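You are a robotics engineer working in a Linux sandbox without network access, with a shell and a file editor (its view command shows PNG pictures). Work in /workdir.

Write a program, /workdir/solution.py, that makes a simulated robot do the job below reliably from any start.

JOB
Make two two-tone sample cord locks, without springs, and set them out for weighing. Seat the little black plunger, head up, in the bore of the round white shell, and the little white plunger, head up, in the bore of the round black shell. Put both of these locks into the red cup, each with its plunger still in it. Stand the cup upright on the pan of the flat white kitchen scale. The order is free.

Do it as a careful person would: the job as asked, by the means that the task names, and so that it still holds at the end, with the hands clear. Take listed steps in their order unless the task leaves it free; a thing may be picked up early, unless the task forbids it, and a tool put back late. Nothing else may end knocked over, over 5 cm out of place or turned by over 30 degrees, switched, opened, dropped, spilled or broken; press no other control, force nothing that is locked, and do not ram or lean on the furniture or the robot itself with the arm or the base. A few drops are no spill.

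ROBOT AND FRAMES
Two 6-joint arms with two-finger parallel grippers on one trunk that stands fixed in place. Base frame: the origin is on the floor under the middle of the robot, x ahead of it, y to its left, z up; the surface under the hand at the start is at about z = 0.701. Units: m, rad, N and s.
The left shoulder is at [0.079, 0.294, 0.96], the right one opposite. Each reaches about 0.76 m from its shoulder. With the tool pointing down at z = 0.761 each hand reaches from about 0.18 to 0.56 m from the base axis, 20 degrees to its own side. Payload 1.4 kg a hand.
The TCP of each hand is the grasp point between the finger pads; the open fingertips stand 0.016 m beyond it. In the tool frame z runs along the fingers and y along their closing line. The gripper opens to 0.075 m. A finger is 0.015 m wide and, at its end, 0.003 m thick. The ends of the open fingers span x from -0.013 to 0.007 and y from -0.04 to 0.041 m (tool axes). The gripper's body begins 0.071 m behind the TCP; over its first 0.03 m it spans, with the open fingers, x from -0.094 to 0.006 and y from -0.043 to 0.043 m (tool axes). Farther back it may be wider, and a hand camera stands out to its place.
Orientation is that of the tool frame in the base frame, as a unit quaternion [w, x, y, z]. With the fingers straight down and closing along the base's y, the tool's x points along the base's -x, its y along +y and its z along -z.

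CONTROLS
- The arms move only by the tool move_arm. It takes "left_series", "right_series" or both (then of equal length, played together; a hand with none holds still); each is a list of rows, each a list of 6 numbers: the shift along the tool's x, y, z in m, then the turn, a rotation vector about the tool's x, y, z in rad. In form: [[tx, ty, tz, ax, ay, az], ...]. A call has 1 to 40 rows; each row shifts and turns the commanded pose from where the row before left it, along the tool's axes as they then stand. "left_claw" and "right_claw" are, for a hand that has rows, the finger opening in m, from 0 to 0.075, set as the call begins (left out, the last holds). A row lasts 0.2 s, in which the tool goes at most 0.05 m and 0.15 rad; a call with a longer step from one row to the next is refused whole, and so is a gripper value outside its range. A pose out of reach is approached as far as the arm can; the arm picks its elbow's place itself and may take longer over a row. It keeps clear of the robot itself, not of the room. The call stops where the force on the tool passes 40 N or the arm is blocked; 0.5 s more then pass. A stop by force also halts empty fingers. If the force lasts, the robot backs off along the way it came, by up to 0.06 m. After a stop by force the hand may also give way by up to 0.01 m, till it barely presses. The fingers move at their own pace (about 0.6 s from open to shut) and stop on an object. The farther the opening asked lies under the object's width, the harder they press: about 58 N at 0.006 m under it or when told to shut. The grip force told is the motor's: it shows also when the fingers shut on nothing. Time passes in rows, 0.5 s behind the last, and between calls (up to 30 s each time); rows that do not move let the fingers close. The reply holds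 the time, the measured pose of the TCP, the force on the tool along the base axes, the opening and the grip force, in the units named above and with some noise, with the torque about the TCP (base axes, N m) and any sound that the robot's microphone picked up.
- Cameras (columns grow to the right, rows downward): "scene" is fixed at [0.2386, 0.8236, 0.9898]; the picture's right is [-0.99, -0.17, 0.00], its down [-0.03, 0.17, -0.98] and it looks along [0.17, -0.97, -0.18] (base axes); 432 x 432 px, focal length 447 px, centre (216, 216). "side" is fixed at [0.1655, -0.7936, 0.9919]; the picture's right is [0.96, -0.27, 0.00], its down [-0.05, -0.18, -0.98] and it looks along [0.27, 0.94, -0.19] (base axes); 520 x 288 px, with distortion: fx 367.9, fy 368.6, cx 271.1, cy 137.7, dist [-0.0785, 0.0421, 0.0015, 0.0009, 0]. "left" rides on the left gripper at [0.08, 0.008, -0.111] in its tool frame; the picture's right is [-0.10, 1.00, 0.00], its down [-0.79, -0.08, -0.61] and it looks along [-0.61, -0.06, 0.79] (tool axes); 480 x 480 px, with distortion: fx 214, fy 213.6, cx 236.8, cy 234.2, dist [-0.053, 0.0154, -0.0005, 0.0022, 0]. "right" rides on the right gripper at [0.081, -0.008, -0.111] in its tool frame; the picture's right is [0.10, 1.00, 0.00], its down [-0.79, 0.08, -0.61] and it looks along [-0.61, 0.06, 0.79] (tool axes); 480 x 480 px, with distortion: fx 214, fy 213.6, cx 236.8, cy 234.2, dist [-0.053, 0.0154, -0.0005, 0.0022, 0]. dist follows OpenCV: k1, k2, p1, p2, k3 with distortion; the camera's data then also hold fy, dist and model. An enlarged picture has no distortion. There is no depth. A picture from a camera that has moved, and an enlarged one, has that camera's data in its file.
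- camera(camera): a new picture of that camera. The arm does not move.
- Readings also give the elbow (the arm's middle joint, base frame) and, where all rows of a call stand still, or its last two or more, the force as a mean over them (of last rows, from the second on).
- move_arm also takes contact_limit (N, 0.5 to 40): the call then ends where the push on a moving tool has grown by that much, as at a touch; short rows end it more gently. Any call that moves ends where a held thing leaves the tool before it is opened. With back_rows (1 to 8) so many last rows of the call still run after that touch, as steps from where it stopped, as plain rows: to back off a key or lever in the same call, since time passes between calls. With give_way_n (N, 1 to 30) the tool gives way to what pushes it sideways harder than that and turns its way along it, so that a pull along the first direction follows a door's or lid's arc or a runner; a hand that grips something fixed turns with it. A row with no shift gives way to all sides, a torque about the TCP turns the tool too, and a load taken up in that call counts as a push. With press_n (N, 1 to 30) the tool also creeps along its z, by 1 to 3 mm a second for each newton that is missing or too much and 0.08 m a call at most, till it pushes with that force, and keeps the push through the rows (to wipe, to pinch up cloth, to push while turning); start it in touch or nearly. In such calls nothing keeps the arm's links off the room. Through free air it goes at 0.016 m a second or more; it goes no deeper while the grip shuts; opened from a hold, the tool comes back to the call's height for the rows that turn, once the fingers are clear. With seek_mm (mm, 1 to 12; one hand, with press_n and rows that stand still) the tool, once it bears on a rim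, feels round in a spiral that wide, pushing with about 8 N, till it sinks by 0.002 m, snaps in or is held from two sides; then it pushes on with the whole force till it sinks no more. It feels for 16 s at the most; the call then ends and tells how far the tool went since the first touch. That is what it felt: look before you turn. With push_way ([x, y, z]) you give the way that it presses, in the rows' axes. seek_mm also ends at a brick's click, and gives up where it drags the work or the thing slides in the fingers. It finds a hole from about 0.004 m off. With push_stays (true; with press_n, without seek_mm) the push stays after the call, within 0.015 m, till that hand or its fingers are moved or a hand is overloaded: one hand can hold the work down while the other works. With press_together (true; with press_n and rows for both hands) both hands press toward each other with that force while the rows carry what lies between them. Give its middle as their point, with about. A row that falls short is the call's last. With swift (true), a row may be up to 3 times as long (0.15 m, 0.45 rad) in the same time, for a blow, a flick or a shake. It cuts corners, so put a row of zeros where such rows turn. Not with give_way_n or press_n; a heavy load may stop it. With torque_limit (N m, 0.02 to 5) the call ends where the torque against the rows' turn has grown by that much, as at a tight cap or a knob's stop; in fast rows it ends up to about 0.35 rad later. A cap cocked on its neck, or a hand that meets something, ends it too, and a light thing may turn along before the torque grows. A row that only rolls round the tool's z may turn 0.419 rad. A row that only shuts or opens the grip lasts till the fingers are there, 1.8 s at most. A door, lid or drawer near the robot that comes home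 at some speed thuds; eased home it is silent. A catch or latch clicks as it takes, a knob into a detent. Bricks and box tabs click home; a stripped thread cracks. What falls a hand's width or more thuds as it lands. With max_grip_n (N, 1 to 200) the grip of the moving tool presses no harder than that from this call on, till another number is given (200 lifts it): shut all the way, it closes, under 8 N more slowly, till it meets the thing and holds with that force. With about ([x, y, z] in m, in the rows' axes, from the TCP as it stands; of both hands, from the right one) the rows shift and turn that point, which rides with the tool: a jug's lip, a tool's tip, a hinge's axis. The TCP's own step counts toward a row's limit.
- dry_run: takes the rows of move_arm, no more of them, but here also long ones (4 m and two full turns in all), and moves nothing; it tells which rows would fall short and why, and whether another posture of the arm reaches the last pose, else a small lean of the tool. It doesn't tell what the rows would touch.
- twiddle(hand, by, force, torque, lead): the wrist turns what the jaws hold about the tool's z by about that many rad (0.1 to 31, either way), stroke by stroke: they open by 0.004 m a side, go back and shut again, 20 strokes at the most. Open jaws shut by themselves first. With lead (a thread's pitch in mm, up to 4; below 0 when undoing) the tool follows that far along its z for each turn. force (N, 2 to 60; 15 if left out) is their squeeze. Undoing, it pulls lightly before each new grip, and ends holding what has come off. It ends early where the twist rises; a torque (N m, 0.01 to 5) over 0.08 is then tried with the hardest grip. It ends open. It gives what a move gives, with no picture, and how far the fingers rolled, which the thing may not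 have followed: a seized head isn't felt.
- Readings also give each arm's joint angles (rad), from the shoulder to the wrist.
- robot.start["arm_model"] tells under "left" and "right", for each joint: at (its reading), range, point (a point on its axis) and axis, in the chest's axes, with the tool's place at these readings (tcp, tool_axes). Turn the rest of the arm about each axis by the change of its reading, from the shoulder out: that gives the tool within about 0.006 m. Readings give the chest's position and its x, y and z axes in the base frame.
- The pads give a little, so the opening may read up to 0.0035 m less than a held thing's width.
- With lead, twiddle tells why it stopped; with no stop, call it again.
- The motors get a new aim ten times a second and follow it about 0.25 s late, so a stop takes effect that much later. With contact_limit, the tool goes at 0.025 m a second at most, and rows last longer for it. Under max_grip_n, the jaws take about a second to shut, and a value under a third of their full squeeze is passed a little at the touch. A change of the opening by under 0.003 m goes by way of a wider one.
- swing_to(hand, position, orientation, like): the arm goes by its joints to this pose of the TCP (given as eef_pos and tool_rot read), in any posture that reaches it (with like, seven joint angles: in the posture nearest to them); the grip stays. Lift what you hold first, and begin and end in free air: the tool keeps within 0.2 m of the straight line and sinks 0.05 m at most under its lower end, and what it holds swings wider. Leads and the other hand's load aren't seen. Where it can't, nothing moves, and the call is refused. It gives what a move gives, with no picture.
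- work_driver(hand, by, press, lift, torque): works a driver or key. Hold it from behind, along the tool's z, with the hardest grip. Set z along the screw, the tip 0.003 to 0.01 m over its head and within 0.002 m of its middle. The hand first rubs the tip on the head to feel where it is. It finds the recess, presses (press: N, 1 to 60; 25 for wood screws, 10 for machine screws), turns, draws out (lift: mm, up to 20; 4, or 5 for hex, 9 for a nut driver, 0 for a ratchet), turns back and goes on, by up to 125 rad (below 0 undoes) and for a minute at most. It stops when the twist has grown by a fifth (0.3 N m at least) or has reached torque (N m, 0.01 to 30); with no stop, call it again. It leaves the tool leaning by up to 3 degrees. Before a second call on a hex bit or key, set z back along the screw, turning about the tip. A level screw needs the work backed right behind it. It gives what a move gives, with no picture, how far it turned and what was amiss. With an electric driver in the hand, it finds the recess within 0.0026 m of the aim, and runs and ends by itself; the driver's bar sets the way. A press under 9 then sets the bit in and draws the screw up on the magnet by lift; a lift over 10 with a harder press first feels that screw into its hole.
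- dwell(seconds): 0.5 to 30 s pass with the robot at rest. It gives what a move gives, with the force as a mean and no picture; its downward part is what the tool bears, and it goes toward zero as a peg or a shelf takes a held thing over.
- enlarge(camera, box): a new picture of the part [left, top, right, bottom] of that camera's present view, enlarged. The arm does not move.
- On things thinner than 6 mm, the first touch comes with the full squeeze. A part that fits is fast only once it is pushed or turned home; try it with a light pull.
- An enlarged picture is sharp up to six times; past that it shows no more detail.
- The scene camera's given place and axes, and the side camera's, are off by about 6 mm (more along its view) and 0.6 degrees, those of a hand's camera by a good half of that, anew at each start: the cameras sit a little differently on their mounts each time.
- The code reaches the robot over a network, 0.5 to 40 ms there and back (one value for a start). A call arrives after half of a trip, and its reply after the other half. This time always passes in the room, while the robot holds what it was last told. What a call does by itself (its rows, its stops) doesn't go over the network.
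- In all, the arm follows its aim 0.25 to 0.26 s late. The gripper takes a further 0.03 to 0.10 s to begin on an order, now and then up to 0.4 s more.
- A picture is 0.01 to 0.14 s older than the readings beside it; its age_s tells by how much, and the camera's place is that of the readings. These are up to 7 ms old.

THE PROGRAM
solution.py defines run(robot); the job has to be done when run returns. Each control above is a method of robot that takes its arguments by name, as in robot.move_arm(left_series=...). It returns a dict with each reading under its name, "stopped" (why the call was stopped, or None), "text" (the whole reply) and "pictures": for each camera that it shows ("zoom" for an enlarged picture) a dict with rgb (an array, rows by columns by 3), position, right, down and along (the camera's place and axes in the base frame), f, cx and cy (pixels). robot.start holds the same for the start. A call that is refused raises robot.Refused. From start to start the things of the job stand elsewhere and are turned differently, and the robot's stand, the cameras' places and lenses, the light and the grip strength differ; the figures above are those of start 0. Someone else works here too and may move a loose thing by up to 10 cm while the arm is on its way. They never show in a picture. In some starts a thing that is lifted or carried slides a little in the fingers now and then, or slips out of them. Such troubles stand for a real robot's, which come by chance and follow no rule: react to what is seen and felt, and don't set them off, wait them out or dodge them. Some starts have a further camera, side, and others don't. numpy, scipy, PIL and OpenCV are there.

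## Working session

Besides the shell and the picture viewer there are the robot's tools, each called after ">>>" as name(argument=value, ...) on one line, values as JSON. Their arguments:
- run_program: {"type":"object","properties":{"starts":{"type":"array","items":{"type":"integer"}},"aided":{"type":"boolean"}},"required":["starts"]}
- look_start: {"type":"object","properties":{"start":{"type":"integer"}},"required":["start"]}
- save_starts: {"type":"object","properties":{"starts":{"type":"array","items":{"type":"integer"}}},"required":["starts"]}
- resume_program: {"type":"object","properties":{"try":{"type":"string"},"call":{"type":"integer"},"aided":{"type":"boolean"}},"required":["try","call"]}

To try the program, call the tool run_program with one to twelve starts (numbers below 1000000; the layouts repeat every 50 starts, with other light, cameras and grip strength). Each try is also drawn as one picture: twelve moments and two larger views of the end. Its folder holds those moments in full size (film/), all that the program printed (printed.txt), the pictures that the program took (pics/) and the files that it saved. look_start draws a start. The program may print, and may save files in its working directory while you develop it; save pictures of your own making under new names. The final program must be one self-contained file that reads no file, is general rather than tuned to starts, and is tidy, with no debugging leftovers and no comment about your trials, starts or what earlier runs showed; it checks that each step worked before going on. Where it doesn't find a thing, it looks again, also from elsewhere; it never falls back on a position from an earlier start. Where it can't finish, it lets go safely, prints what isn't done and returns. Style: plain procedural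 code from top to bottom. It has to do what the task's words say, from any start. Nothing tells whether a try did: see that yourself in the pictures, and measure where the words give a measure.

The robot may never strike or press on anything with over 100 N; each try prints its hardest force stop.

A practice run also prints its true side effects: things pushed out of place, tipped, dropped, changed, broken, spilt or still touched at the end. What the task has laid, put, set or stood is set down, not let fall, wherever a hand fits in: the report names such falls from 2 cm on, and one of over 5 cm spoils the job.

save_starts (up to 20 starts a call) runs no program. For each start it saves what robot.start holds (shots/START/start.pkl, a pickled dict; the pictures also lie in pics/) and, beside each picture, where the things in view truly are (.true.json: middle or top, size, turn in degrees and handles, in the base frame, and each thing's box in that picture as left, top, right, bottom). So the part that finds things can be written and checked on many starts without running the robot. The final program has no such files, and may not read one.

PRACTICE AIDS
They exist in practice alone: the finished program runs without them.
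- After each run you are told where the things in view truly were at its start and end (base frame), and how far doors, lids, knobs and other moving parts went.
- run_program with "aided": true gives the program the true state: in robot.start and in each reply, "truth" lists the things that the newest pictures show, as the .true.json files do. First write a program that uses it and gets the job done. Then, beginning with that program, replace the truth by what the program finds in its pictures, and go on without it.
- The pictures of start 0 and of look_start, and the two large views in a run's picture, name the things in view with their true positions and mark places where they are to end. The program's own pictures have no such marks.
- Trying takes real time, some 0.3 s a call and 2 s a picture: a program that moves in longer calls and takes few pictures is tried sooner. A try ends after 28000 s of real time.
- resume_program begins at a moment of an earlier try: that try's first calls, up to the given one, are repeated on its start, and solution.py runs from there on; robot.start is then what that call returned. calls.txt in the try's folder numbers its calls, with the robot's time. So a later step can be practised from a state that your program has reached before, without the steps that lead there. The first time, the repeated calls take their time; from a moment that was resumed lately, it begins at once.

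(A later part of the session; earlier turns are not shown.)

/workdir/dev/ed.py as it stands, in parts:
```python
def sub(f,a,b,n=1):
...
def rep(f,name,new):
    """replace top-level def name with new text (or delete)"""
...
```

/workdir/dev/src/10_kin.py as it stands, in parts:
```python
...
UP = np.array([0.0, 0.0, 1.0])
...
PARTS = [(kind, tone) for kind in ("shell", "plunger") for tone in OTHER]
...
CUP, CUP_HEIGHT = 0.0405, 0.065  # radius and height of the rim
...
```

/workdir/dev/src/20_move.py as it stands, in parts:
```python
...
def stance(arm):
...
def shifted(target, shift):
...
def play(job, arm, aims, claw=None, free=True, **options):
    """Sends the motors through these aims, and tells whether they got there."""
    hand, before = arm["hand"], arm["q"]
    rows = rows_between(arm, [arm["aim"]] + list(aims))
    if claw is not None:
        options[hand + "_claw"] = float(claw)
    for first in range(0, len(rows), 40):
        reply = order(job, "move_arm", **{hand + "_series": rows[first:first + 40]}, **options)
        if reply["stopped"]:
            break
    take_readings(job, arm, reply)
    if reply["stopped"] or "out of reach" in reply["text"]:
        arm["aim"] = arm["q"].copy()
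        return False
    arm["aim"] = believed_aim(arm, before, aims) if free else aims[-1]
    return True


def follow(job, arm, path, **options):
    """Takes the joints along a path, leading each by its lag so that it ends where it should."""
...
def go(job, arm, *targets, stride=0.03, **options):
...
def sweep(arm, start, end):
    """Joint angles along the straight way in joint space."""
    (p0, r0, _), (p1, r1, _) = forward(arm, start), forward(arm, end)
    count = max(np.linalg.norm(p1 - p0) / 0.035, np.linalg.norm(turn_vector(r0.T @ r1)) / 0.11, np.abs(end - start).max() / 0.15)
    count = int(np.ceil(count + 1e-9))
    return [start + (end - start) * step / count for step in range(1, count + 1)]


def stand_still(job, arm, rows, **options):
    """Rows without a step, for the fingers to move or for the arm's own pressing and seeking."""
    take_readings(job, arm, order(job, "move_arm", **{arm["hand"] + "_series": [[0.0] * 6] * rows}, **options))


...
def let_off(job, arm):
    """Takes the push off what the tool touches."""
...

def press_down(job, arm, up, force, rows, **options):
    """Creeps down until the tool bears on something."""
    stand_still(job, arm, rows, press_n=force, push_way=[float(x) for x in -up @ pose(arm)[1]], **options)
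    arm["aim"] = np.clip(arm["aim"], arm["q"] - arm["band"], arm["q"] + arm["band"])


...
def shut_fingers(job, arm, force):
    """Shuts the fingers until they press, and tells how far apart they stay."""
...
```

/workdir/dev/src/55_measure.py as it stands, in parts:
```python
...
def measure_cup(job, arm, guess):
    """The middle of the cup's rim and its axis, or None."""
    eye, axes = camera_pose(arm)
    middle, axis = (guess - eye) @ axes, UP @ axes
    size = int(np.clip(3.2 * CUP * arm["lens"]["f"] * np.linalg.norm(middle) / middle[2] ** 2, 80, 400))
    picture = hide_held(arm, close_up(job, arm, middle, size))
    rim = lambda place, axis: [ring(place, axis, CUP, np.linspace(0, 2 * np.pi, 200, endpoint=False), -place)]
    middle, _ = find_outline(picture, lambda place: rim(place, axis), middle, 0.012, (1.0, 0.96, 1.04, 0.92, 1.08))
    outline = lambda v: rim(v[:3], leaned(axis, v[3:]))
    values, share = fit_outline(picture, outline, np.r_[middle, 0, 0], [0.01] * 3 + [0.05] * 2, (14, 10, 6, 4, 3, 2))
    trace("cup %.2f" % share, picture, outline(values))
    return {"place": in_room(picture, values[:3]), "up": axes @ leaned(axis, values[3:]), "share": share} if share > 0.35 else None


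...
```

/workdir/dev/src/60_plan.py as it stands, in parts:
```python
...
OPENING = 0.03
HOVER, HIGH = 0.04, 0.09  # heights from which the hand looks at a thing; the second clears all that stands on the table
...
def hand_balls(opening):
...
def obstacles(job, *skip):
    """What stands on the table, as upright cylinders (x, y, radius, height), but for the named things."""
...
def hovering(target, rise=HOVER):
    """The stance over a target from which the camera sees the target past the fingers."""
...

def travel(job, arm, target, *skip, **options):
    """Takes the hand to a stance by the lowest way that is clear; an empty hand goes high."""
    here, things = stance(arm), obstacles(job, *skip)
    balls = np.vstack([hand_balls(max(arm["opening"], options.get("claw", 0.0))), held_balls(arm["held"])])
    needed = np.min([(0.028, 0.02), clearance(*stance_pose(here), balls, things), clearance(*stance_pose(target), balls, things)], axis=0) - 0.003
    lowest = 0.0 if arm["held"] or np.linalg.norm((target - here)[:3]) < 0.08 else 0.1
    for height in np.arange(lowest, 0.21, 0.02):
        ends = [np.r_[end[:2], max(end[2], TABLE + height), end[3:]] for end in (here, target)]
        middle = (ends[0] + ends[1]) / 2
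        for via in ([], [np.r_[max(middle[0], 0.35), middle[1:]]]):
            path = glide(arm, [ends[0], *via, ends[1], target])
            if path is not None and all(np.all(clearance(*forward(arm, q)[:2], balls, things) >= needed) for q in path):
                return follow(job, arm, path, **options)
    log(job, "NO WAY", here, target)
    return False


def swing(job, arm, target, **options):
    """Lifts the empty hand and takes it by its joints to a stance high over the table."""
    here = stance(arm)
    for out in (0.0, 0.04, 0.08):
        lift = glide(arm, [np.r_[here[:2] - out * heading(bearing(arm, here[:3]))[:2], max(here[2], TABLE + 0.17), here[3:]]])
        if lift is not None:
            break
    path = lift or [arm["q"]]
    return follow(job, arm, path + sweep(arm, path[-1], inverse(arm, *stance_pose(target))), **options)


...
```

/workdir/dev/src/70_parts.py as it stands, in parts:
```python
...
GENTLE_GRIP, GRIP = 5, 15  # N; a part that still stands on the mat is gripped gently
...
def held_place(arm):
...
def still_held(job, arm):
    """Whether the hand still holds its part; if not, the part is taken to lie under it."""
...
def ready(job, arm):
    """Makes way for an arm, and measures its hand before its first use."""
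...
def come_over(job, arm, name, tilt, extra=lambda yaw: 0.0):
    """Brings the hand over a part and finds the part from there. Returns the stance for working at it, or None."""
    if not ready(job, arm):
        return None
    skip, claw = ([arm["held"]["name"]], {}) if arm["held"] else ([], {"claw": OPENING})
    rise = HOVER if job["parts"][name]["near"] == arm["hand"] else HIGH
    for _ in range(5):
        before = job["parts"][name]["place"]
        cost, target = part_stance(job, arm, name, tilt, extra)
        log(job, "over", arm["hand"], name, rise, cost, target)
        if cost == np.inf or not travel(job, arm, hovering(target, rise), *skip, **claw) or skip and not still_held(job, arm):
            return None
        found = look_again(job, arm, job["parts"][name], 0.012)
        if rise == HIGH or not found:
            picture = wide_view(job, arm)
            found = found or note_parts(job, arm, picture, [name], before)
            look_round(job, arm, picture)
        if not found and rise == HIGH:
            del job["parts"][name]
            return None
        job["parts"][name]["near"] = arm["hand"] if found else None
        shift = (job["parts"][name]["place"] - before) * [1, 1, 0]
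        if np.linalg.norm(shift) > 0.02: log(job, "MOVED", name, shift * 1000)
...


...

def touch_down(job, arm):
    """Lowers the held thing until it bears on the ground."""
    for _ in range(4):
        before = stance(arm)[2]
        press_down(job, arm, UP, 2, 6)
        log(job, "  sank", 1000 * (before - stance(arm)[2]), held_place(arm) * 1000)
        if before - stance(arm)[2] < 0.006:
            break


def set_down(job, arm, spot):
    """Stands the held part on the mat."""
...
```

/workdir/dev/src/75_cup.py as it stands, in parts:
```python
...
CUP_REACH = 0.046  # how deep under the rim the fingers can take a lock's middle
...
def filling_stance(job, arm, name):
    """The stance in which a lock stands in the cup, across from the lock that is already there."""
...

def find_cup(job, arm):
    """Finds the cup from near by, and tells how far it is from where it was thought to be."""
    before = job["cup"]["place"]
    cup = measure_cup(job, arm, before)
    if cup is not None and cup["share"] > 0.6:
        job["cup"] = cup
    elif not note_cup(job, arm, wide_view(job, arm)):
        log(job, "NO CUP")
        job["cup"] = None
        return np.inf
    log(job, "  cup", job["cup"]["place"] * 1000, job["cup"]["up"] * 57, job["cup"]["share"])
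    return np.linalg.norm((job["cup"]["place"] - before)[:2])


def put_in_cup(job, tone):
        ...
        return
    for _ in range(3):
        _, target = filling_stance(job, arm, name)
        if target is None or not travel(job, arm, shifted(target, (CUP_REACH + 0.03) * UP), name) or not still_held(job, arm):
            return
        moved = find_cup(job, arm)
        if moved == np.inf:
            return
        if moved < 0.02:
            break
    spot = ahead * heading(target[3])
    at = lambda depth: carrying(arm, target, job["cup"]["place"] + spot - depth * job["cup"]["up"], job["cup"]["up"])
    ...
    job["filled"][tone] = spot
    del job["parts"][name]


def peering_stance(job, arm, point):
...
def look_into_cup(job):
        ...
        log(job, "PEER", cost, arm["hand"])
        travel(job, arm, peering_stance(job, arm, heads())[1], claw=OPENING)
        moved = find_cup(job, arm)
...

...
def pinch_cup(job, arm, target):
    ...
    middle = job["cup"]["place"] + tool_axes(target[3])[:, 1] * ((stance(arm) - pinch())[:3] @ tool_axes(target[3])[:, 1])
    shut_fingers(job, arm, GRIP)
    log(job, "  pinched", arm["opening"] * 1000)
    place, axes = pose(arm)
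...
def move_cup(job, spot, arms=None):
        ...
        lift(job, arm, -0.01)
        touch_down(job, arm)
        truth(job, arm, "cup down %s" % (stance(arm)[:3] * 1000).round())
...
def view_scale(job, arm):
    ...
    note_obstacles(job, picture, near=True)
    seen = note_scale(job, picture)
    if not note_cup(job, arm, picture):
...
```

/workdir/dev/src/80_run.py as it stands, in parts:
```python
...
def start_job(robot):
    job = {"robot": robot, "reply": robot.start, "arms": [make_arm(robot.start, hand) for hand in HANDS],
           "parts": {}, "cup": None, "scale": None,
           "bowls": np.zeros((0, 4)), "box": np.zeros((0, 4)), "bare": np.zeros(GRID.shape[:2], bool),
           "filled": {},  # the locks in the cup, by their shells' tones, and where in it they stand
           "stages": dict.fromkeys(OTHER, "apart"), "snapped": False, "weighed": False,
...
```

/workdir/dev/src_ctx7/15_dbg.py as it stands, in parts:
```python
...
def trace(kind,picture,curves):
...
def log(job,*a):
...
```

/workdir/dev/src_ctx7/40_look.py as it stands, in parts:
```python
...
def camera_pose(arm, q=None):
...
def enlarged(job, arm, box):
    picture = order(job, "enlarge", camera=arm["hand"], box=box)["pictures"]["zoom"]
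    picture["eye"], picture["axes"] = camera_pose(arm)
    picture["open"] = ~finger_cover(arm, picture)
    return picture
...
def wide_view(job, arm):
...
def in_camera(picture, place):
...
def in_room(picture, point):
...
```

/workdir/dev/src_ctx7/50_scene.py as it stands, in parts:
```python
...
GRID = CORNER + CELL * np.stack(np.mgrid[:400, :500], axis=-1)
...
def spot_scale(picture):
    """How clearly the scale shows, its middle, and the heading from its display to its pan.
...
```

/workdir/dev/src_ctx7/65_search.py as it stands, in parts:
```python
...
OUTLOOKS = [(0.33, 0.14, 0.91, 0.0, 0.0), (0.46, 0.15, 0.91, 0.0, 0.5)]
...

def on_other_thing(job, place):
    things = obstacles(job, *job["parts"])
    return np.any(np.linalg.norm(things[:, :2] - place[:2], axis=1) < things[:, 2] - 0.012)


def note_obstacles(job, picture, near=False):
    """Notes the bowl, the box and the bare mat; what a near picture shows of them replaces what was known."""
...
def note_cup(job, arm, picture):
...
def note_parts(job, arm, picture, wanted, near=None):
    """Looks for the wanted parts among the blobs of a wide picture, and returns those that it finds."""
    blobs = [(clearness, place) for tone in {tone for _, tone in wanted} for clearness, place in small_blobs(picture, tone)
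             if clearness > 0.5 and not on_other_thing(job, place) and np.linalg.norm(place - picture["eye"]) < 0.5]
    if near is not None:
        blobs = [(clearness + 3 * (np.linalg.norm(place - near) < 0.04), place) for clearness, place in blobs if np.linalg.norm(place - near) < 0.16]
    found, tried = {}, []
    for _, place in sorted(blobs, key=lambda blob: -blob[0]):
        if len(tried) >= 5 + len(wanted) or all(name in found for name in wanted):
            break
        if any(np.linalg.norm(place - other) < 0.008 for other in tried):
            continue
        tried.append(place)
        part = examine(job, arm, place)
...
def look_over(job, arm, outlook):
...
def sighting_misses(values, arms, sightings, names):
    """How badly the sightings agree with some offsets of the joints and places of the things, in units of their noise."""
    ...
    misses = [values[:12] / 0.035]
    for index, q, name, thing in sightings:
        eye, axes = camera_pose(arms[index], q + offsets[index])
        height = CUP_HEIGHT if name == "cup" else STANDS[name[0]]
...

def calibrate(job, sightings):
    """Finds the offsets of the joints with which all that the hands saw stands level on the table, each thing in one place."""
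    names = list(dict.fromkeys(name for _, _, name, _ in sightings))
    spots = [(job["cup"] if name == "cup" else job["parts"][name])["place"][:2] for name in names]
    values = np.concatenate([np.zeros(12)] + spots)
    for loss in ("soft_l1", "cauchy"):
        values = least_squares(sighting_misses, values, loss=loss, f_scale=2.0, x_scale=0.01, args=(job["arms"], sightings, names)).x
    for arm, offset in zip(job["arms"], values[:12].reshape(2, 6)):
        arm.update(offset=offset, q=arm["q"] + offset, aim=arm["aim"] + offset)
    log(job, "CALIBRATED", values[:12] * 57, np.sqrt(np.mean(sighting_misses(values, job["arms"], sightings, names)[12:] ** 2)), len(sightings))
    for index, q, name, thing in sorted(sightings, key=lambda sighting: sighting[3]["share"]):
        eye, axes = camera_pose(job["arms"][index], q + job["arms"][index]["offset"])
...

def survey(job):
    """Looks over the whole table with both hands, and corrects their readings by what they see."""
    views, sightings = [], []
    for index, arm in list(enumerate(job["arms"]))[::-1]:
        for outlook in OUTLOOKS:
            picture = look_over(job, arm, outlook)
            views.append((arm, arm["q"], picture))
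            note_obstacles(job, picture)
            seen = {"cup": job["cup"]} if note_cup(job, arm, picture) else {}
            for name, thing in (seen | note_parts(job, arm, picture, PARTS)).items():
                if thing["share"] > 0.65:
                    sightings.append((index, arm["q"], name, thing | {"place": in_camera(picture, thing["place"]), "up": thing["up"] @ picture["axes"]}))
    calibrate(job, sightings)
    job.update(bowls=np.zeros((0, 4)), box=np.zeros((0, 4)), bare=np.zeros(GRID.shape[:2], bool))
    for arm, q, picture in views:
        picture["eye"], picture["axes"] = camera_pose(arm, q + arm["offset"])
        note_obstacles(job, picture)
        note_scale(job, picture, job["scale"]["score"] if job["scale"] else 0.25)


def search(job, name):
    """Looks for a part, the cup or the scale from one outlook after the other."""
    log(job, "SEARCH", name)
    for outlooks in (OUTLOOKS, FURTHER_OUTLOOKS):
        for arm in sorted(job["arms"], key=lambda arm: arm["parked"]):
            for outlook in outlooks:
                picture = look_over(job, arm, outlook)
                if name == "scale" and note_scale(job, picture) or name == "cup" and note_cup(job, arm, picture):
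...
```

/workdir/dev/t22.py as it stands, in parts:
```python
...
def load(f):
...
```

```bash
cd /workdir; grep -h -c "LOST" runs/04[1-5]*/log.txt | tr '\n' ' '; echo; grep "LOST\|MOVED" runs/04[1-5]*/log.txt | sed 's/  */ /g' | cut -c1-150 | head -30; echo; grep -h "blob\|scale" runs/045_start516/log.txt | head -40 | sed 's/  */ /g; s/array//g' | cut -c1-150
```

```text
0 0 0 0 0 0 0 0 0 0 0 0 0 0 0 0 0 0 0 0 0 

 3.3 #1 blob [321. 134. 709.] ('plunger', 'white', ([320., 130., 713.]), 0.78, 0.93)
 3.3 #2 blob [343. -83. 709.] ('plunger', 'black', ([342., -84., 716.]), 0.82, 0.35)
 3.3 #3 blob [188. -54. 709.] None
 3.3 #4 blob [513. 118. 709.] None
 3.3 #5 blob [192. -93. 709.] None
 3.3 #6 blob [189. -71. 709.] None
 3.3 #7 blob [177. 81. 709.] None
 8.8 #8 blob [546. 108. 709.] None
 8.8 #9 blob [510. 163. 709.] None
 8.8 #10 blob [527. 77. 709.] None
 8.8 #11 blob [551. 71. 709.] None
 8.8 #12 blob [ 593. -321. 709.] None
 8.8 #13 blob [ 630. -268. 709.] None
 8.8 #14 blob [647. 76. 709.] None
 8.8 #15 blob [513. 115. 709.] None
 8.8 #16 blob [ 595. -306. 709.] None
 18.0 #17 blob [333. 246. 709.] ('shell', 'black', ([332., 246., 711.]), 0.91, 0.26)
 18.0 #18 blob [378. -90. 709.] ('plunger', 'black', ([377., -87., 713.]), 0.92, 0.25)
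 18.0 #19 blob [230. -92. 709.] None
 18.0 #20 blob [453. 449. 709.] None
 18.0 #21 blob [ 205. -101. 709.] None
 18.0 #22 blob [275. 287. 709.] ('shell', 'white', ([275., 283., 712.]), 0.58, 0.97)
 18.0 #23 blob [370. 121. 709.] None
 18.0 #24 blob [266. -2. 709.] None
 18.0 #25 blob [246. 262. 709.] None
 23.9 #27 blob [584. 96. 709.] ('shell', 'white', ([581., 98., 714.]), 0.63, 0.78)
 23.9 #28 blob [615. 299. 709.] None
 23.9 #29 blob [546. 134. 709.] None
 23.9 #30 blob [539. 234. 709.] None
 23.9 #30 scale 0.117 [0.55 0.27 0.72] 0.638
 23.9 #30 scale 0.496 [0.64 0.13 0.72] -0.027
 23.9 #30 scale 0.251 [0.64 0.16 0.72] -0.027
 23.9 #30 scale 0.478 [0.65 0.15 0.72] -0.027
212.6 #69 scale 0.571 [0.64 0.15 0.72] 0.008
239.2 #73 scale 0.439 [0.64 0.15 0.72] 0.008
```

```bash
cd /workdir; ls runs | tail -30 | tr '\n' ' '; ls runs/045_start516; cat runs/045_start516/printed.txt | head; grep -h " held \[" runs/04[45]*/log.txt | sed 's/  */ /g' | cut -c1-100 | awk '{print}' | head -70
```

```text
040_start2 040_start27 040_start3 040_start31 040_start4 040_start5 040_start6 040_start7 041_start0 041_start1 041_start2 041_start4 041_start6 041_start7 042_start6 043_start0 043_start2 043_start4 043_start6 043_start7 043_start8 044_start10 044_start11 044_start12 044_start14 045_start111 045_start206 045_start327 045_start415 045_start516 calls.txt
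film
film.png
log.txt
peer.pkl
pics
printed.txt
solution.py
trace.pkl
Not done: the lock with the white shell is not seen in the cup.
 85.9 #39 held [-0.69 -0. 13.12] [-0.53 -0.07 13.02 -1.44] 0.819
 89.0 #41 held [-0.53 -0.07 13.02] [-0.39 -0.09 12.88 -2.41] 0.838
105.7 #52 held [-0.39 -0.09 12.88] [-0.33 -0.07 12.78 -2.78] 0.859
171.9 #73 held [-1.79 -0. 14.02] [-1.51 -0.07 13.6 0. ] 0.831
215.3 #85 held [ 2.48 -0. 13.99] [ 2.82 0.1 14.32 -1.97] 0.826
218.2 #87 held [ 2.82 0.1 14.32] [ 2.79 0.11 14.37 -1.59] 0.799
269.5 #109 held [-3.05 0. 14.27] [-2.04 -0.07 14.08 0. ] 0.706
 91.0 #38 held [-1.18 0. 15.2 ] [-0.82 -0.03 15.32 -0.09] 0.826
 95.0 #40 held [-0.82 -0.03 15.32] [-0.95 -0.06 15.43 -0.75] 0.817
134.7 #56 held [-0.9 -0. 13.27] [-0.12 0.01 11.9 0. ] 0.800
192.4 #68 held [-2.07 0. 12.85] [-1.69 -0.03 12.11 0. ] 0.949
 74.4 #40 held [-1.24 -0. 15.29] [-2.11 -0.28 15.09 -2.98] 0.879
 78.4 #42 held [-2.11 -0.28 15.09] [-2.09 -0.25 15.58 -2.15] 0.870
116.2 #56 held [ 0.01 -0. 13.43] [ 0.05 0.01 13.04 0. ] 0.813
157.4 #69 held [ 1.91 -0. 16.34] [ 1.66 -0.24 16.43 -0.55] 0.832
161.2 #71 held [ 1.66 -0.24 16.43] [ 1.71 -0.22 16.48 -0.71] 0.849
177.7 #82 held [ 1.71 -0.22 16.48] [ 1.69 -0.21 16.51 -0.65] 0.824
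212.8 #96 held [-2.73 -0. 12.27] [-2.91 -0.02 12.53 0. ] 0.791
 83.1 #36 held [ 3.59 0. 14.72] [ 3.13 -0.08 14.64 -2.42] 0.861
 86.6 #38 held [ 3.13 -0.08 14.64] [ 3.06 -0.06 14.78 -2.07] 0.867
142.1 #56 held [-2.85 -0. 14.52] [-2.24 -0.05 13.59 0. ] 0.865
181.3 #65 held [ 1.47 -0. 15.14] [ 0.72 -0.09 15.89 0. ] 0.891
233.1 #75 held [-0.06 0. 16.04] [-0.14 0.97 16.3 -4.63] 0.682
239.2 #77 held [-0.14 0.97 16.3 ] [-0.3 0.92 16.57 -4.8 ] 0.654
257.2 #88 held [-0.3 0.92 16.57] [-0.46 0.78 16.94 -5.7 ] 0.716
292.1 #102 held [-0.37 0. 14.78] [-0.91 -0.07 14.52 0. ] 0.775
 70.4 #32 held [ 3.52 -0. 16.88] [ 0.83 0.21 15.08 -1.65] 0.765
 74.4 #34 held [ 0.83 0.21 15.08] [ 0.74 0.07 15.24 -2.7 ] 0.860
110.2 #48 held [-3.1 0. 14.88] [-2.38 0.04 13.54 0. ] 0.854
158.9 #60 held [-0.85 -0. 13.59] [-0.2 -0.13 12.14 0. ] 0.949
226.5 #70 held [ 0.86 0. 15.91] [ 0.78 0.33 16.06 -1.74] 0.867
234.0 #72 held [ 0.78 0.33 16.06] [ 0.65 0.3 16.19 -1.18] 0.857
283.5 #90 held [-2.63 0. 13.53] [-2.72 0.01 13.19 0. ] 0.788
 67.3 #40 held [-2.41 -0. 14.54] [-3.76 0.04 14.97 0. ] 0.833
129.6 #53 held [-0.18 -0. 16.27] [-0.89 0.03 15.82 -0.62] 0.793
135.4 #55 held [-0.89 0.03 15.82] [-1.02 0.03 15.9 -1.64] 0.749
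184.4 #74 held [-1.72 0. 14.74] [-1.52 0.05 14.78 0. ] 0.827
224.2 #86 held [ 0.6 -0. 15.15] [ 0.28 0.06 15.1 -2.68] 0.873
231.2 #88 held [ 0.28 0.06 15.1 ] [ 0.23 0.05 15.19 -2.51] 0.868
276.7 #107 held [ 0.79 -0. 13.88] [-0.09 -0.02 14.41 0. ] 0.751
 76.5 #37 held [-0.98 0. 13.73] [-1.24 0.03 13.05 0. ] 0.652
127.0 #49 held [-0.62 0. 14.75] [-0.55 0.34 14.56 -1.19] 0.931
132.5 #51 held [-0.55 0.34 14.56] [-0.61 0.28 14.63 -1.54] 0.952
225.7 #70 held [-2.03 -0. 13.81] [-1.84 0.06 13.23 0. ] 0.810
346.8 #87 held [-1.52 0. 12.96] [-1.26 0.04 12.44 0. ] 0.632
398.2 #94 held [-0.41 0. 16.8 ] [-0.28 0.04 16.23 0.82] 0.957
402.7 #96 held [-0.28 0.04 16.23] [-0.17 0.06 16.08 0.38] 0.954
 78.9 #41 held [-2.29 -0. 14.95] [-2.79 -0.26 14.97 -1.13] 0.879
 83.0 #43 held [-2.79 -0.26 14.97] [-2.98 -0.27 15.23 -0.6 ] 0.902
124.4 #61 held [-2.55 0. 13.84] [-3.21 -0.05 13.71 0. ] 0.797
187.4 #72 held [-0.51 0. 14.42] [-0.25 0.26 14.99 -0.33] 0.923
191.3 #74 held [-0.25 0.26 14.99] [-0.31 0.24 15.11 -0.03] 0.930
249.2 #99 held [-1.1 0. 13.28] [-0.97 -0.04 12.79 0. ] 0.806
 73.1 #41 held [ 0.08 -0. 14.04] [ 0.28 0.03 14.46 -3.21] 0.840
 77.2 #43 held [ 0.28 0.03 14.46] [ 0.13 0.06 14.59 -3.24] 0.842
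125.0 #63 held [-1.9 0. 13.23] [-2.62 -0.03 13.36 0. ] 0.818
```

```bash
cd /workdir; python3 dev/tv.py 045_start516:22,27; ls dev/view | head -3; cat dev/tv.py
```

```text
# tv.py run:i ... : whole close-ups with fit and finger mask
import sys,pickle,cv2,numpy as np
ims=[];C={}
for a in sys.argv[1:]:
    r,ii=a.split(':');T=C.setdefault(r,pickle.load(open('runs/'+r+'/trace.pkl','rb')))
    for i in ii.split(','):
        t=T[int(i)];p=t['picture'];im=(255*(p['rgb'][...,::-1]/255.)**0.7).astype(np.uint8).copy()
        m=p['open'].astype(np.uint8);im[(m>0)&(cv2.erode(m,np.ones((3,3),np.uint8))==0)]=(255,0,0)
        for q in t['at'][::2]: cv2.circle(im,tuple(np.round(q).astype(int).tolist()),1,(0,0,255),-1)
        im=cv2.resize(im,(320,320),interpolation=cv2.INTER_AREA);cv2.putText(im,f"{r[-2:]} {i} {t['kind']}",(3,14),0,0.45,(0,200,0),1);ims.append(im)
cols=min(4,len(ims))
while len(ims)%cols: ims.append(ims[0]*0)
cv2.imwrite('view/a.png',np.vstack([np.hstack(ims[i:i+cols]) for i in range(0,len(ims),cols)]))ls: cannot access 'dev/view': No such file or directory
```

View /workdir/view/a.png

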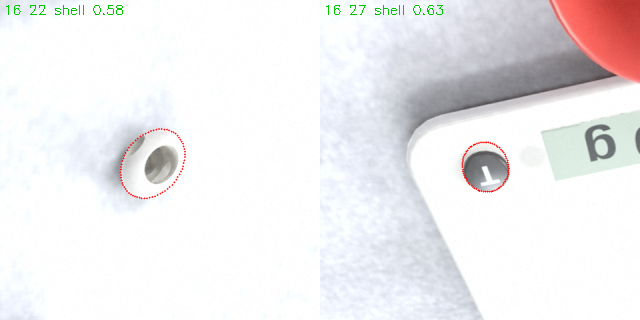

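```bash
cd /workdir/dev; cp -r src src_ctx8; cat ed.py
grep -h "[0-9] cup \[\|  cup \[" ../runs/04[345]*/log.txt | sed 's/  */ /g; s/array//g' | awk '{n=$NF; gsub(/[()]/,"",n); if (n!="None" && n+0<0.75) print}' | cut -c1-130 | head -40
```

```text
def sub(f,a,b,n=1):
    s=open('/workdir/dev/src/'+f).read()
    assert s.count(a)>=1,(f,a)
    open('/workdir/dev/src/'+f,'w').write(s.replace(a,b) if n==0 else s.replace(a,b,n))
def rep(f,name,new):
    """replace top-level def name with new text (or delete)"""
    import re
    s=open('/workdir/dev/src/'+f).read()
    a=s.index('def '+name+'(');m=re.search(r'\n\n\n(?=\S)',s[a:]);b=a+m.start()+3 if m else len(s)
    open('/workdir/dev/src/'+f,'w').write(s[:a]+(new.strip('\n')+('\n\n\n' if m else '\n') if new else '')+s[b:])
 3.7 #0 cup [462. 124. 766.] (([471.42, 134.06, 757.29]), ([ 2.58, -0.03, 56.94]), np.float64(0.86))
 18.6 #14 cup [448. 144. 766.] (([454.3 , 146.48, 759.44]), ([ 2.97, -0.72, 56.92]), np.float64(0.86))
 23.1 #20 cup [454. 144. 766.] (([456.21, 143.34, 763.47]), ([ 1.72, 0.05, 56.97]), np.float64(0.93))
152.2 #67 cup [468. 138. 766.] (([469.79, 137.88, 767.27]), ([ 0.56, 0.39, 57. ]), np.float64(0.9))
270.0 #105 cup [654. 114. 766.] (([633.67, 121.54, 786.77]), ([ 0.27, -0.23, 57. ]), np.float64(0.84))
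286.1 #106 cup [650. 114. 766.] (([633.22, 120.68, 785.8 ]), ([ 0.37, -0.21, 57. ]), np.float64(0.86))
295.3 #107 cup [633.82 120.71 785.91] [ 0.39 0.5 57. ] 0.675
296.3 #108 cup [633.52 119.56 785.46] [-1.05 -1.02 56.98] 0.723
313.1 #111 cup [656. 124. 766.] (([635.28, 132.82, 786.88]), ([ 0.78, 0. , 56.99]), np.float64(0.83))
329.8 #112 cup [654. 126. 766.] (([635.13, 132.02, 786.73]), ([ 0.81, 0.03, 56.99]), np.float64(0.84))
339.1 #113 cup [636.14 130.97 786.11] [ 0.29 -0.3 57. ] 0.735
357.0 #117 cup [652. 122. 766.] (([632.32, 129.3 , 786.09]), ([ 0.48, 0.01, 57. ]), np.float64(0.84))
373.8 #118 cup [652. 126. 766.] (([633.35, 132.62, 786.38]), ([ 0.38, -0.06, 57. ]), np.float64(0.85))
382.9 #119 cup [633.27 130.5 786.76] [ 0.3 0.09 57. ] 0.703
384.5 #120 cup [628.87 132.18 788.64] [-0.5 -2.2 56.96] 0.623
401.6 #123 cup [652. 126. 766.] (([633.77, 132.09, 786.99]), ([ 0.65, -0.14, 57. ]), np.float64(0.83))
415.6 #124 cup [654. 126. 766.] (([633.63, 132.56, 786.92]), ([ 0.78, -0.1 , 56.99]), np.float64(0.82))
423.5 #125 cup [634.78 131.34 786.14] [ 0.05 -0.5 57. ] 0.737
424.3 #126 cup [635.83 133.15 785.92] [-1.04 -1.04 56.98] 0.724
441.2 #129 cup [654. 124. 766.] (([634.28, 130.19, 786.46]), ([ 0.57, -0.05, 57. ]), np.float64(0.83))
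 3.5 #0 cup [470. 116. 766.] (([488.52, 137.5 , 750.97]), ([ 3.26, 3.14, 56.82]), np.float64(0.86))
 7.8 #5 cup [464. 68. 766.] (([459.39, 81.38, 775.89]), ([-2.67, 4.64, 56.75]), np.float64(0.54))
 18.0 #15 cup [520. 144. 766.] (([513.49, 144.16, 774.77]), ([-0.61, 1.23, 56.98]), np.float64(0.91))
 22.1 #20 cup [522. 136. 766.] (([513.76, 137.55, 777.85]), ([-0.77, 2.15, 56.95]), np.float64(0.86))
194.9 #80 cup [498. 144. 766.] (([512.19, 147.61, 756.98]), ([-0.03, 1.45, 56.98]), np.float64(0.89))
320.8 #122 cup [696. 128. 766.] (([685.46, 132.15, 777.67]), ([ 0.36, 0.34, 57. ]), np.float64(0.76))
 3.5 #0 cup [460. 218. 766.] (([455.02, 208.21, 776.25]), ([ 0.1 , -0.74, 57. ]), np.float64(0.86))
 24.6 #21 cup [476. 194. 766.] (([475.79, 194.34, 770.65]), ([-0.33, 0.51, 57. ]), np.float64(0.87))
 52.9 #29 cup [468. 206. 766.] (([470.2 , 199.49, 764.05]), ([-0.1 , 0.47, 57. ]), np.float64(0.7))
267.1 #103 cup [660. 160. 766.] (([638.08, 166.55, 786.29]), ([ 0.45, -0.27, 57. ]), np.float64(0.78))
 9.2 #7 cup [550. 112. 766.] (([535.82, 96.28, 780.51]), ([-3.28, 0.06, 56.91]), np.float64(0.87))
 19.5 #17 cup [544. 76. 766.] (([520.48, 66.23, 785.39]), ([-3.44, -0.12, 56.9 ]), np.float64(0.91))
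 25.0 #24 cup [536. 82. 766.] (([522.74, 85.41, 781.19]), ([-3.55, -2.5 , 56.83]), np.float64(0.86))
 84.4 #41 cup [498. 92. 766.] (([503.66, 88.91, 762.03]), ([ 0.39, 0.73, 56.99]), np.float64(0.86))
 89.4 #45 cup [492. 74. 766.] (([498.79, 86.59, 764.61]), ([-0.82, 0.44, 56.99]), np.float64(0.87))
173.7 #86 cup [492. 104. 766.] (([491.21, 87.01, 768.6 ]), ([-0.81, 0.48, 56.99]), np.float64(0.83))
320.7 #127 cup [492. 100. 766.] (([502.6 , 86.82, 765.78]), ([-1.14, 0.56, 56.99]), np.float64(0.85))
331.5 #132 cup [494. 100. 766.] (([502.81, 86.77, 765.74]), ([-1.19, 0.58, 56.98]), np.float64(0.84))
360.2 #145 cup [494. 102. 766.] (([502.45, 86.84, 765.31]), ([-1.21, 0.34, 56.99]), np.float64(0.83))
371.4 #150 cup [494. 100. 766.] (([502.85, 86.8 , 765.42]), ([-1.17, 0.58, 56.98]), np.float64(0.85))
```

```bash
cd /workdir; python3 - <<'E'
import glob,pickle,re,numpy as np,cv2
ims=[]
for r in sorted(glob.glob('runs/04[345]*')):
    try:T=pickle.load(open(r+'/trace.pkl','rb'))
    except Exception as e: continue
    for i,t in enumerate(T):
        m=re.match(r'cup (\d\.\d+)',t['kind'])
        if m and 0.3<float(m.group(1))<0.68:
            p=t['picture'];im=p['rgb'][...,::-1].copy()
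            mm=p['open'].astype(np.uint8);im[(mm>0)&(cv2.erode(mm,np.ones((5,5),np.uint8))==0)]=(255,0,0)
            for q in t['at'][::2]: cv2.circle(im,tuple(np.round(q).astype(int).tolist()),2,(0,255,0),-1)
            im=cv2.resize(im,(190,190),interpolation=cv2.INTER_AREA);cv2.putText(im,f"{r[5:8]}_{r[14:]} {i} {m.group(1)}",(3,14),0,0.45,(0,255,255),1);ims.append((float(m.group(1)),im))
print(len(ims))
ims=[i for _,i in sorted(ims,key=lambda x:x[0])]
if len(ims)>32: ims=[ims[int(k)] for k in np.linspace(0,len(ims)-1,32)]
while len(ims)%8: ims.append(ims[0]*0)
cv2.imwrite('view/a.png',np.vstack([np.hstack(ims[i:i+8]) for i in range(0,len(ims),8)]))
E
```

```text
10
```

View /workdir/view/a.png

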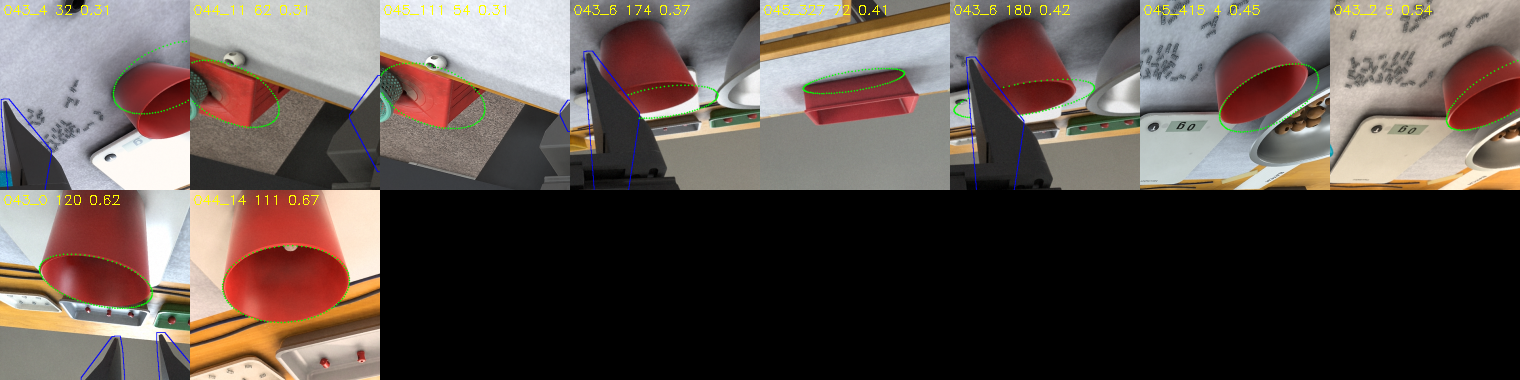

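```bash
cd /workdir/dev; python3 - <<'E'
exec(open('ed.py').read())
sub('55_measure.py','"share": share} if share > 0.35 else None','"share": share} if share > 0.58 else None')
sub('20_move.py','''    if claw is not None:
        options''','''    if claw is not None and not arm["held"]:
        options''')
sub('20_move.py','"""Sends the motors through these aims, and tells whether they got there."""','"""Sends the motors through these aims, and tells whether they got there. The claw is set only if it is empty."""')
sub('20_move.py','''    count = int(np.ceil(count + 1e-9))
    return [start''','''    count = int(np.ceil(count * (2 if arm["held"] else 1) + 1e-9))
    return [start''')
sub('20_move.py','"""Joint angles along the straight way in joint space."""','"""Joint angles along the straight way in joint space, at half the pace with something in the hand."""')
rep('20_move.py','press_down','')
sub('20_move.py','''"""Rows without a step, for the fingers to move or for the arm's own pressing and seeking."""''','"""Rows without a step, for the fingers to move."""')
sub('60_plan.py','"""Lifts the empty hand and takes','"""Lifts the hand and takes')
sub('60_plan.py','''hand_balls(max(arm["opening"], options.get("claw", 0.0)))''','''hand_balls(max(arm["opening"], OPENING * (not arm["held"])))''')
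sub('60_plan.py','def travel(job, arm, target, *skip, **options):','def travel(job, arm, target, *skip):')
sub('60_plan.py','an empty hand goes high."""','an empty hand goes high, and half open."""')
sub('60_plan.py','return follow(job, arm, path, **options)\n    log','return follow(job, arm, path, claw=OPENING)\n    log')
for f in ('70_parts.py','75_cup.py'): sub(f,', claw=OPENING)',')',0)

# search
rep('65_search.py','on_other_thing','''
def on_other_thing(job, place):
    things = obstacles(job, *job["parts"])
    return np.any(np.linalg.norm(things[:, :2] - place[:2], axis=1) < things[:, 2] - 0.012)
''')
sub('65_search.py','''             if clearness > 0.5 and not on_other_thing(job, place) and np.linalg.norm(place - picture["eye"]) < 0.5]''',
'''             if clearness > 0.5 and not on_other_thing(job, place) and np.linalg.norm(place - picture["eye"]) < 0.5]
    tried = list(job["doubted"])''')
sub('65_search.py','''    found, tried = {}, []
    for _, place in sorted(blobs, key=lambda blob: -blob[0]):
        if len(tried) >= 5 + len(wanted) or all(name in found for name in wanted):
            break
        if any(np.linalg.norm(place - other) < 0.008 for other in tried):
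            continue
''','''    found, tried = {}, []
    for _, place in sorted(blobs, key=lambda blob: -blob[0]):
        if len(tried) >= 5 + len(wanted) or all(name in found for name in wanted):
            break
        if any(np.linalg.norm(place - other) < 0.008 for other in tried) or any(np.linalg.norm(place - other) < 0.02 for other in job["doubted"]):
            continue
''')
sub('65_search.py','''
    tried = list(job["doubted"])''','')
rep('65_search.py','calibrate','''
def calibrate(job, sightings):
    """Finds the offsets of the joints with which all that the hands saw stands level on the table, each thing in one place."""
    spots = {name: in_room(picture, thing["place"])[:2] for _, picture, name, thing in sightings}
    values = np.concatenate([np.zeros(12), *spots.values()])
    for loss in ("soft_l1", "cauchy"):
        values = least_squares(sighting_misses, values, loss=loss, f_scale=2.0, x_scale=0.01, args=(job["arms"], sightings, list(spots))).x
    for arm, offset in zip(job["arms"], values[:12].reshape(2, 6)):
        arm.update(offset=offset, q=arm["q"] + offset, aim=arm["aim"] + offset)
    log(job, "CALIBRATED", values[:12] * 57, np.sqrt(np.mean(sighting_misses(values, job["arms"], sightings, list(spots))[12:] ** 2)), len(sightings))
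''')
sub('65_search.py','''    for index, q, name, thing in sightings:
        eye, axes = camera_pose(arms[index], q + offsets[index])''','''    for index, picture, name, thing in sightings:
        eye, axes = camera_pose(arms[index], picture["q"] + offsets[index])''')
sub('40_look.py','''    picture["eye"], picture["axes"] = camera_pose(arm)
''','''    picture["q"], (picture["eye"], picture["axes"]) = arm["q"], camera_pose(arm)
''')
rep('65_search.py','survey','''
def survey(job):
    """Looks over the whole table with both hands, and corrects their readings by what they see."""
    views, sightings = [], []
    for index, arm in list(enumerate(job["arms"]))[::-1]:
        for outlook in OUTLOOKS:
            picture = look_over(job, arm, outlook)
            views.append((arm, picture))
            note_obstacles(job, picture)
            note_scale(job, picture, best=True)
            seen = {"cup": job["cup"]} if note_cup(job, arm, picture) else {}
            for name, thing in (seen | note_parts(job, arm, picture, PARTS)).items():
                sightings.append((index, picture, name, thing | {"place": in_camera(picture, thing["place"]), "up": thing["up"] @ picture["axes"]}))
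    sightings.sort(key=lambda sighting: sighting[3]["share"])
    calibrate(job, [sighting for sighting in sightings if sighting[3]["share"] > 0.65])
    job.update(blank_table())
    for arm, picture in views:
        picture["eye"], picture["axes"] = camera_pose(arm, picture["q"] + arm["offset"])
        note_obstacles(job, picture)
        note_scale(job, picture, best=True)
    for _, picture, name, thing in sightings:
        thing.update(place=in_room(picture, thing["place"]), up=picture["axes"] @ thing["up"])
        if name == "cup":
            job["cup"] = thing
        elif not on_other_thing(job, thing["place"]):
            job["parts"][name] = thing
''')
rep('65_search.py','note_scale','''
def note_scale(job, picture, best=False):
    """Notes the scale if it shows or, with best, if it shows more clearly than before."""
    score, middle, yaw = spot_scale(picture)
    log(job, "  scale", score, middle, yaw)
    if score > (job["scale"]["score"] if best and job["scale"] else 0.25):
        job["scale"] = {"score": score, "middle": middle, "yaw": yaw}
    return score > 0.25
''')
sub('65_search.py','def on_other_thing','''def blank_table():
    """What is known of the table before the first look."""
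    return {"parts": {}, "cup": None, "scale": None, "bowls": np.zeros((0, 4)), "box": np.zeros((0, 4)), "bare": np.zeros(GRID.shape[:2], bool)}


def on_other_thing''')
rep('65_search.py','known','''
def doubt(job, name):
    """Forgets a part, so that the next search looks elsewhere first."""
    job["doubted"].append(job["parts"].pop(name)["place"])


def known(job, name):
    """Whether a thing's place is known, after a search if need be."""
    if (name in job["parts"] if name in PARTS else job[name] is not None) or search(job, name):
        return True
    doubted, job["doubted"] = job["doubted"], []
    return bool(doubted) and search(job, name)
''')
sub('80_run.py','''           "parts": {}, "cup": None, "scale": None,
           "bowls": np.zeros((0, 4)), "box": np.zeros((0, 4)), "bare": np.zeros(GRID.shape[:2], bool),
''','''           **blank_table(),
           "doubted": [],  # places at which a part seemed to be, but couldn't be worked at
''')

# parts
sub('70_parts.py','''    if not ready(job, arm):
        return None
    skip, claw = ([arm["held"]["name"]], {}) if arm["held"] else ([], {"claw": OPENING})
    rise = HOVER if job["parts"][name]["near"] == arm["hand"] else HIGH
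    for _ in range(5):
        before''','''    skip = [arm["held"]["name"]] if arm["held"] else []
    rise = HOVER if job["parts"][name]["near"] == arm["hand"] else HIGH
    for _ in range(6):
        if not ready(job, arm):
            break
        before''')
sub('70_parts.py','hovering(target, rise), *skip, **claw)','hovering(target, rise), *skip)')
sub('70_parts.py','''            del job["parts"][name]
            return None
        job["parts"][name]["near"] = arm["hand"] if found else None''','''            doubt(job, name)
            if not (arm["held"] and known(job, name)):
                break
        job["parts"][name]["near"] = arm["hand"] if found else None''')
sub('70_parts.py','''not still_held(job, arm):
            return None
        found = look_again''','''not still_held(job, arm):
            break
        found = look_again''')
sub('70_parts.py','''< 0.25:
        note_cup''','''< 0.3:
        note_cup''')
rep('70_parts.py','touch_down','''
def touch_down(job, arm):
    """Lowers the held thing step by step until it sinks no more, and takes the push off it."""
    for _ in range(8):
        before = stance(arm)
        go(job, arm, shifted(before, -0.007 * UP), stride=0.003, free=False)
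        log(job, "  sank", 1000 * (before[2] - stance(arm)[2]), held_place(arm) * 1000)
        if before[2] - stance(arm)[2] < 0.0025:
            break
    let_off(job, arm)
''')
# cup
rep('75_cup.py','find_cup','''
def find_cup(job, arm):
    """Finds the cup from near by, and tells how far it is from where it was thought to be."""
    before = job["cup"]["place"]
    job["cup"] = measure_cup(job, arm, before)
    if job["cup"] is None and not note_cup(job, arm, wide_view(job, arm)):
        log(job, "NO CUP")
        return np.inf
    log(job, "  cup", job["cup"]["place"] * 1000, job["cup"]["up"] * 57, job["cup"]["share"])
    return np.linalg.norm((job["cup"]["place"] - before)[:2])
''')
sub('75_cup.py','''    for _ in range(3):
        _, target = filling_stance(job, arm, name)
        if target is None or not travel(job, arm, shifted(target, (CUP_REACH + 0.03) * UP), name) or not still_held(job, arm):
            return
        moved = find_cup(job, arm)
        if moved == np.inf:
            return
        if moved < 0.02:
            break
''','''    for _ in range(4):
        cost, target = filling_stance(job, arm, name) if known(job, "cup") and ready(job, arm) else (np.inf, None)
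        if cost == np.inf or not travel(job, arm, shifted(target, (CUP_REACH + 0.03) * UP), name) or not still_held(job, arm):
            return
        if find_cup(job, arm) < 0.02:
            break
    else:
        return
''')
sub('75_cup.py','''    shut_fingers(job, arm, GRIP)
    log(job, "  pinched"''','''    for force in (GENTLE_GRIP, GRIP):
        shut_fingers(job, arm, force)
    log(job, "  pinched"''')
E
sed -n '/^def look_into_cup/,/^def pan_middle/p' src/75_cup.py; grep -h "pushed\|ended\|SNAPPED" ../runs/04[45]*/log.txt | sed 's/  */ /g' | cut -c1-100 | head -50
```

```text
def look_into_cup(job):
    """Notes which locks are in the cup, if a camera can get over it."""
    heads = lambda: job["cup"]["place"] - (CUP_HEIGHT - CUP_FLOOR - 2 * BALL_BELOW) * job["cup"]["up"]
    for _ in range(3):
        cost, arm, _ = easiest(job, lambda arm, _: peering_stance(job, arm, heads())[0], 0, [0.0])
        if cost == np.inf:
            return
        take_turn(job, arm)
        log(job, "PEER", cost, arm["hand"])
        travel(job, arm, peering_stance(job, arm, heads())[1])
        moved = find_cup(job, arm)
        if moved == np.inf:
            return
        if moved < 0.035:
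            picture = close_up(job, arm, (heads() - camera_pose(arm)[0]) @ camera_pose(arm)[1], 110)
            trace("peer", picture, shell_outline(in_camera(picture, heads()), UP))
            truth(job, arm, "peer")
            job["filled"] = locks_in_cup(picture, heads())
            pickle.dump((picture, heads(), job["cup"]["up"]), open("peer.pkl", "wb"))  # DBG
            return


def pan_middle(job):
154.6 #66 pushed 5 [ 1.3 -1.4 -14.4] T[-1 1 -6] t 1 0 d173
156.6 #67 pushed 10 [ 1.3 -1.1 -10.6] T[0 0 -2] t 1 1 d173
156.6 #67 ended [ 1.3 -1.1 -10.6]
158.6 #68 SNAPPED True T[0 0 -2] t 0 0 d173
249.4 #100 pushed 5 [-1.9 -0.4 -8.2] T[0 0 -2] t 1 0 d-3
251.6 #101 pushed 10 [-1.5 0.3 -8.6] T[0 0 -3] t 1 0 d-3
251.6 #101 ended [-1.5 0.3 -8.6]
253.4 #102 SNAPPED True T[0 0 -2] t 0 0 d-2
118.5 #50 pushed 5 [ -3. 0. -10.3] T[0 0 -2] t 1 1 d178
118.5 #50 ended [ -3. 0. -10.3]
120.4 #51 SNAPPED True T[0 0 -2] t 0 0 d178
100.5 #50 pushed 5 [-1.6 -1.4 -7.4] T[0 0 -2] t 1 1 d175
100.5 #50 ended [-1.6 -1.4 -7.4]
102.3 #51 SNAPPED True T[0 0 -2] t 0 0 d175
196.1 #89 pushed 5 [ 0.5 1.2 -7.4] T[-0 -1 -2] t 1 0 d-179
198.2 #90 pushed 10 [ 0.7 0.9 -7.7] T[0 0 -3] t 0 0 d-179
198.2 #90 ended [ 0.7 0.9 -7.7]
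200.1 #91 SNAPPED True T[0 0 -2] t 0 0 d-179
124.6 #48 pushed 5 [ 0.4 -0.7 -9.1] T[0 0 -2] t 0 0 d4
124.6 #48 ended [ 0.4 -0.7 -9.1]
126.6 #49 SNAPPED True T[0 0 -2] t 0 0 d4
 94.8 #42 ended [ -0.2 0.4 -10.5]
 96.7 #43 SNAPPED True T[0 0 -2] t 0 0 d176
259.4 #83 pushed 5 [ 2.7 0.8 -8.2] T[0 0 -2] t 4 4 d174
259.4 #83 ended [ 2.7 0.8 -8.2]
261.4 #84 SNAPPED True T[0 0 -2] t 0 0 d174
168.2 #67 pushed 5 [ -3.4 0.3 -12.8] T[0 0 -2] t 1 1 d175
168.2 #67 ended [ -3.4 0.3 -12.8]
170.1 #68 SNAPPED True T[0 0 -2] t 0 0 d175
258.6 #99 pushed 5 [ 0.4 -2.8 -8.7] T[1 1 -2] t 1 0 d-178
260.7 #100 pushed 10 [ 0.5 -3. -9.7] T[0 0 -3] t 1 1 d-178
260.7 #100 ended [ 0.5 -3. -9.7]
262.8 #101 SNAPPED True T[0 0 -2] t 0 0 d-178
157.4 #60 pushed 5 [ 1.9 1.1 -9.7] T[0 0 -2] t 1 1 d-6
157.4 #60 ended [ 1.9 1.1 -9.7]
159.2 #61 SNAPPED True T[0 0 -2] t 0 0 d-6
433.1 #110 pushed 5 [-2. 1.7 -8.4] T[0 0 -2] t 6 3 d-177
433.1 #111 ended [-2.7 1.5 -9.5]
442.9 #117 pushed 5 [ 1.4 -1.5 -8.6] T[0 0 -2] t 6 3 d-177
445.2 #118 pushed 10 [ 1.1 -0.6 -8.4] T[0 0 -2] t 6 4 d-177
445.2 #118 ended [ 1.1 -0.6 -8.4]
447.2 #119 SNAPPED True T[0 0 -2] t 0 0 d-177
109.2 #55 pushed 5 [ -0.2 -0.3 -10.1] T[0 0 -2] t 1 1 d-180
109.2 #55 ended [ -0.2 -0.3 -10.1]
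111.1 #56 SNAPPED True T[0 0 -2] t 0 0 d179
223.7 #86 pushed 5 [-2.7 -0.6 -8.3] T[1 -1 -2] t 0 0 d-180
223.7 #87 ended [-3.2 -0.4 -9.2]
230.9 #90 pushed 5 [-1.7 -0.5 -8.4] T[1 -1 -2] t 0 0 d-180
233.1 #91 pushed 10 [-2.8 -1. -8.1] T[0 0 -3] t 0 0 d-180
233.1 #91 ended [-2.8 -1. -8.1]
```

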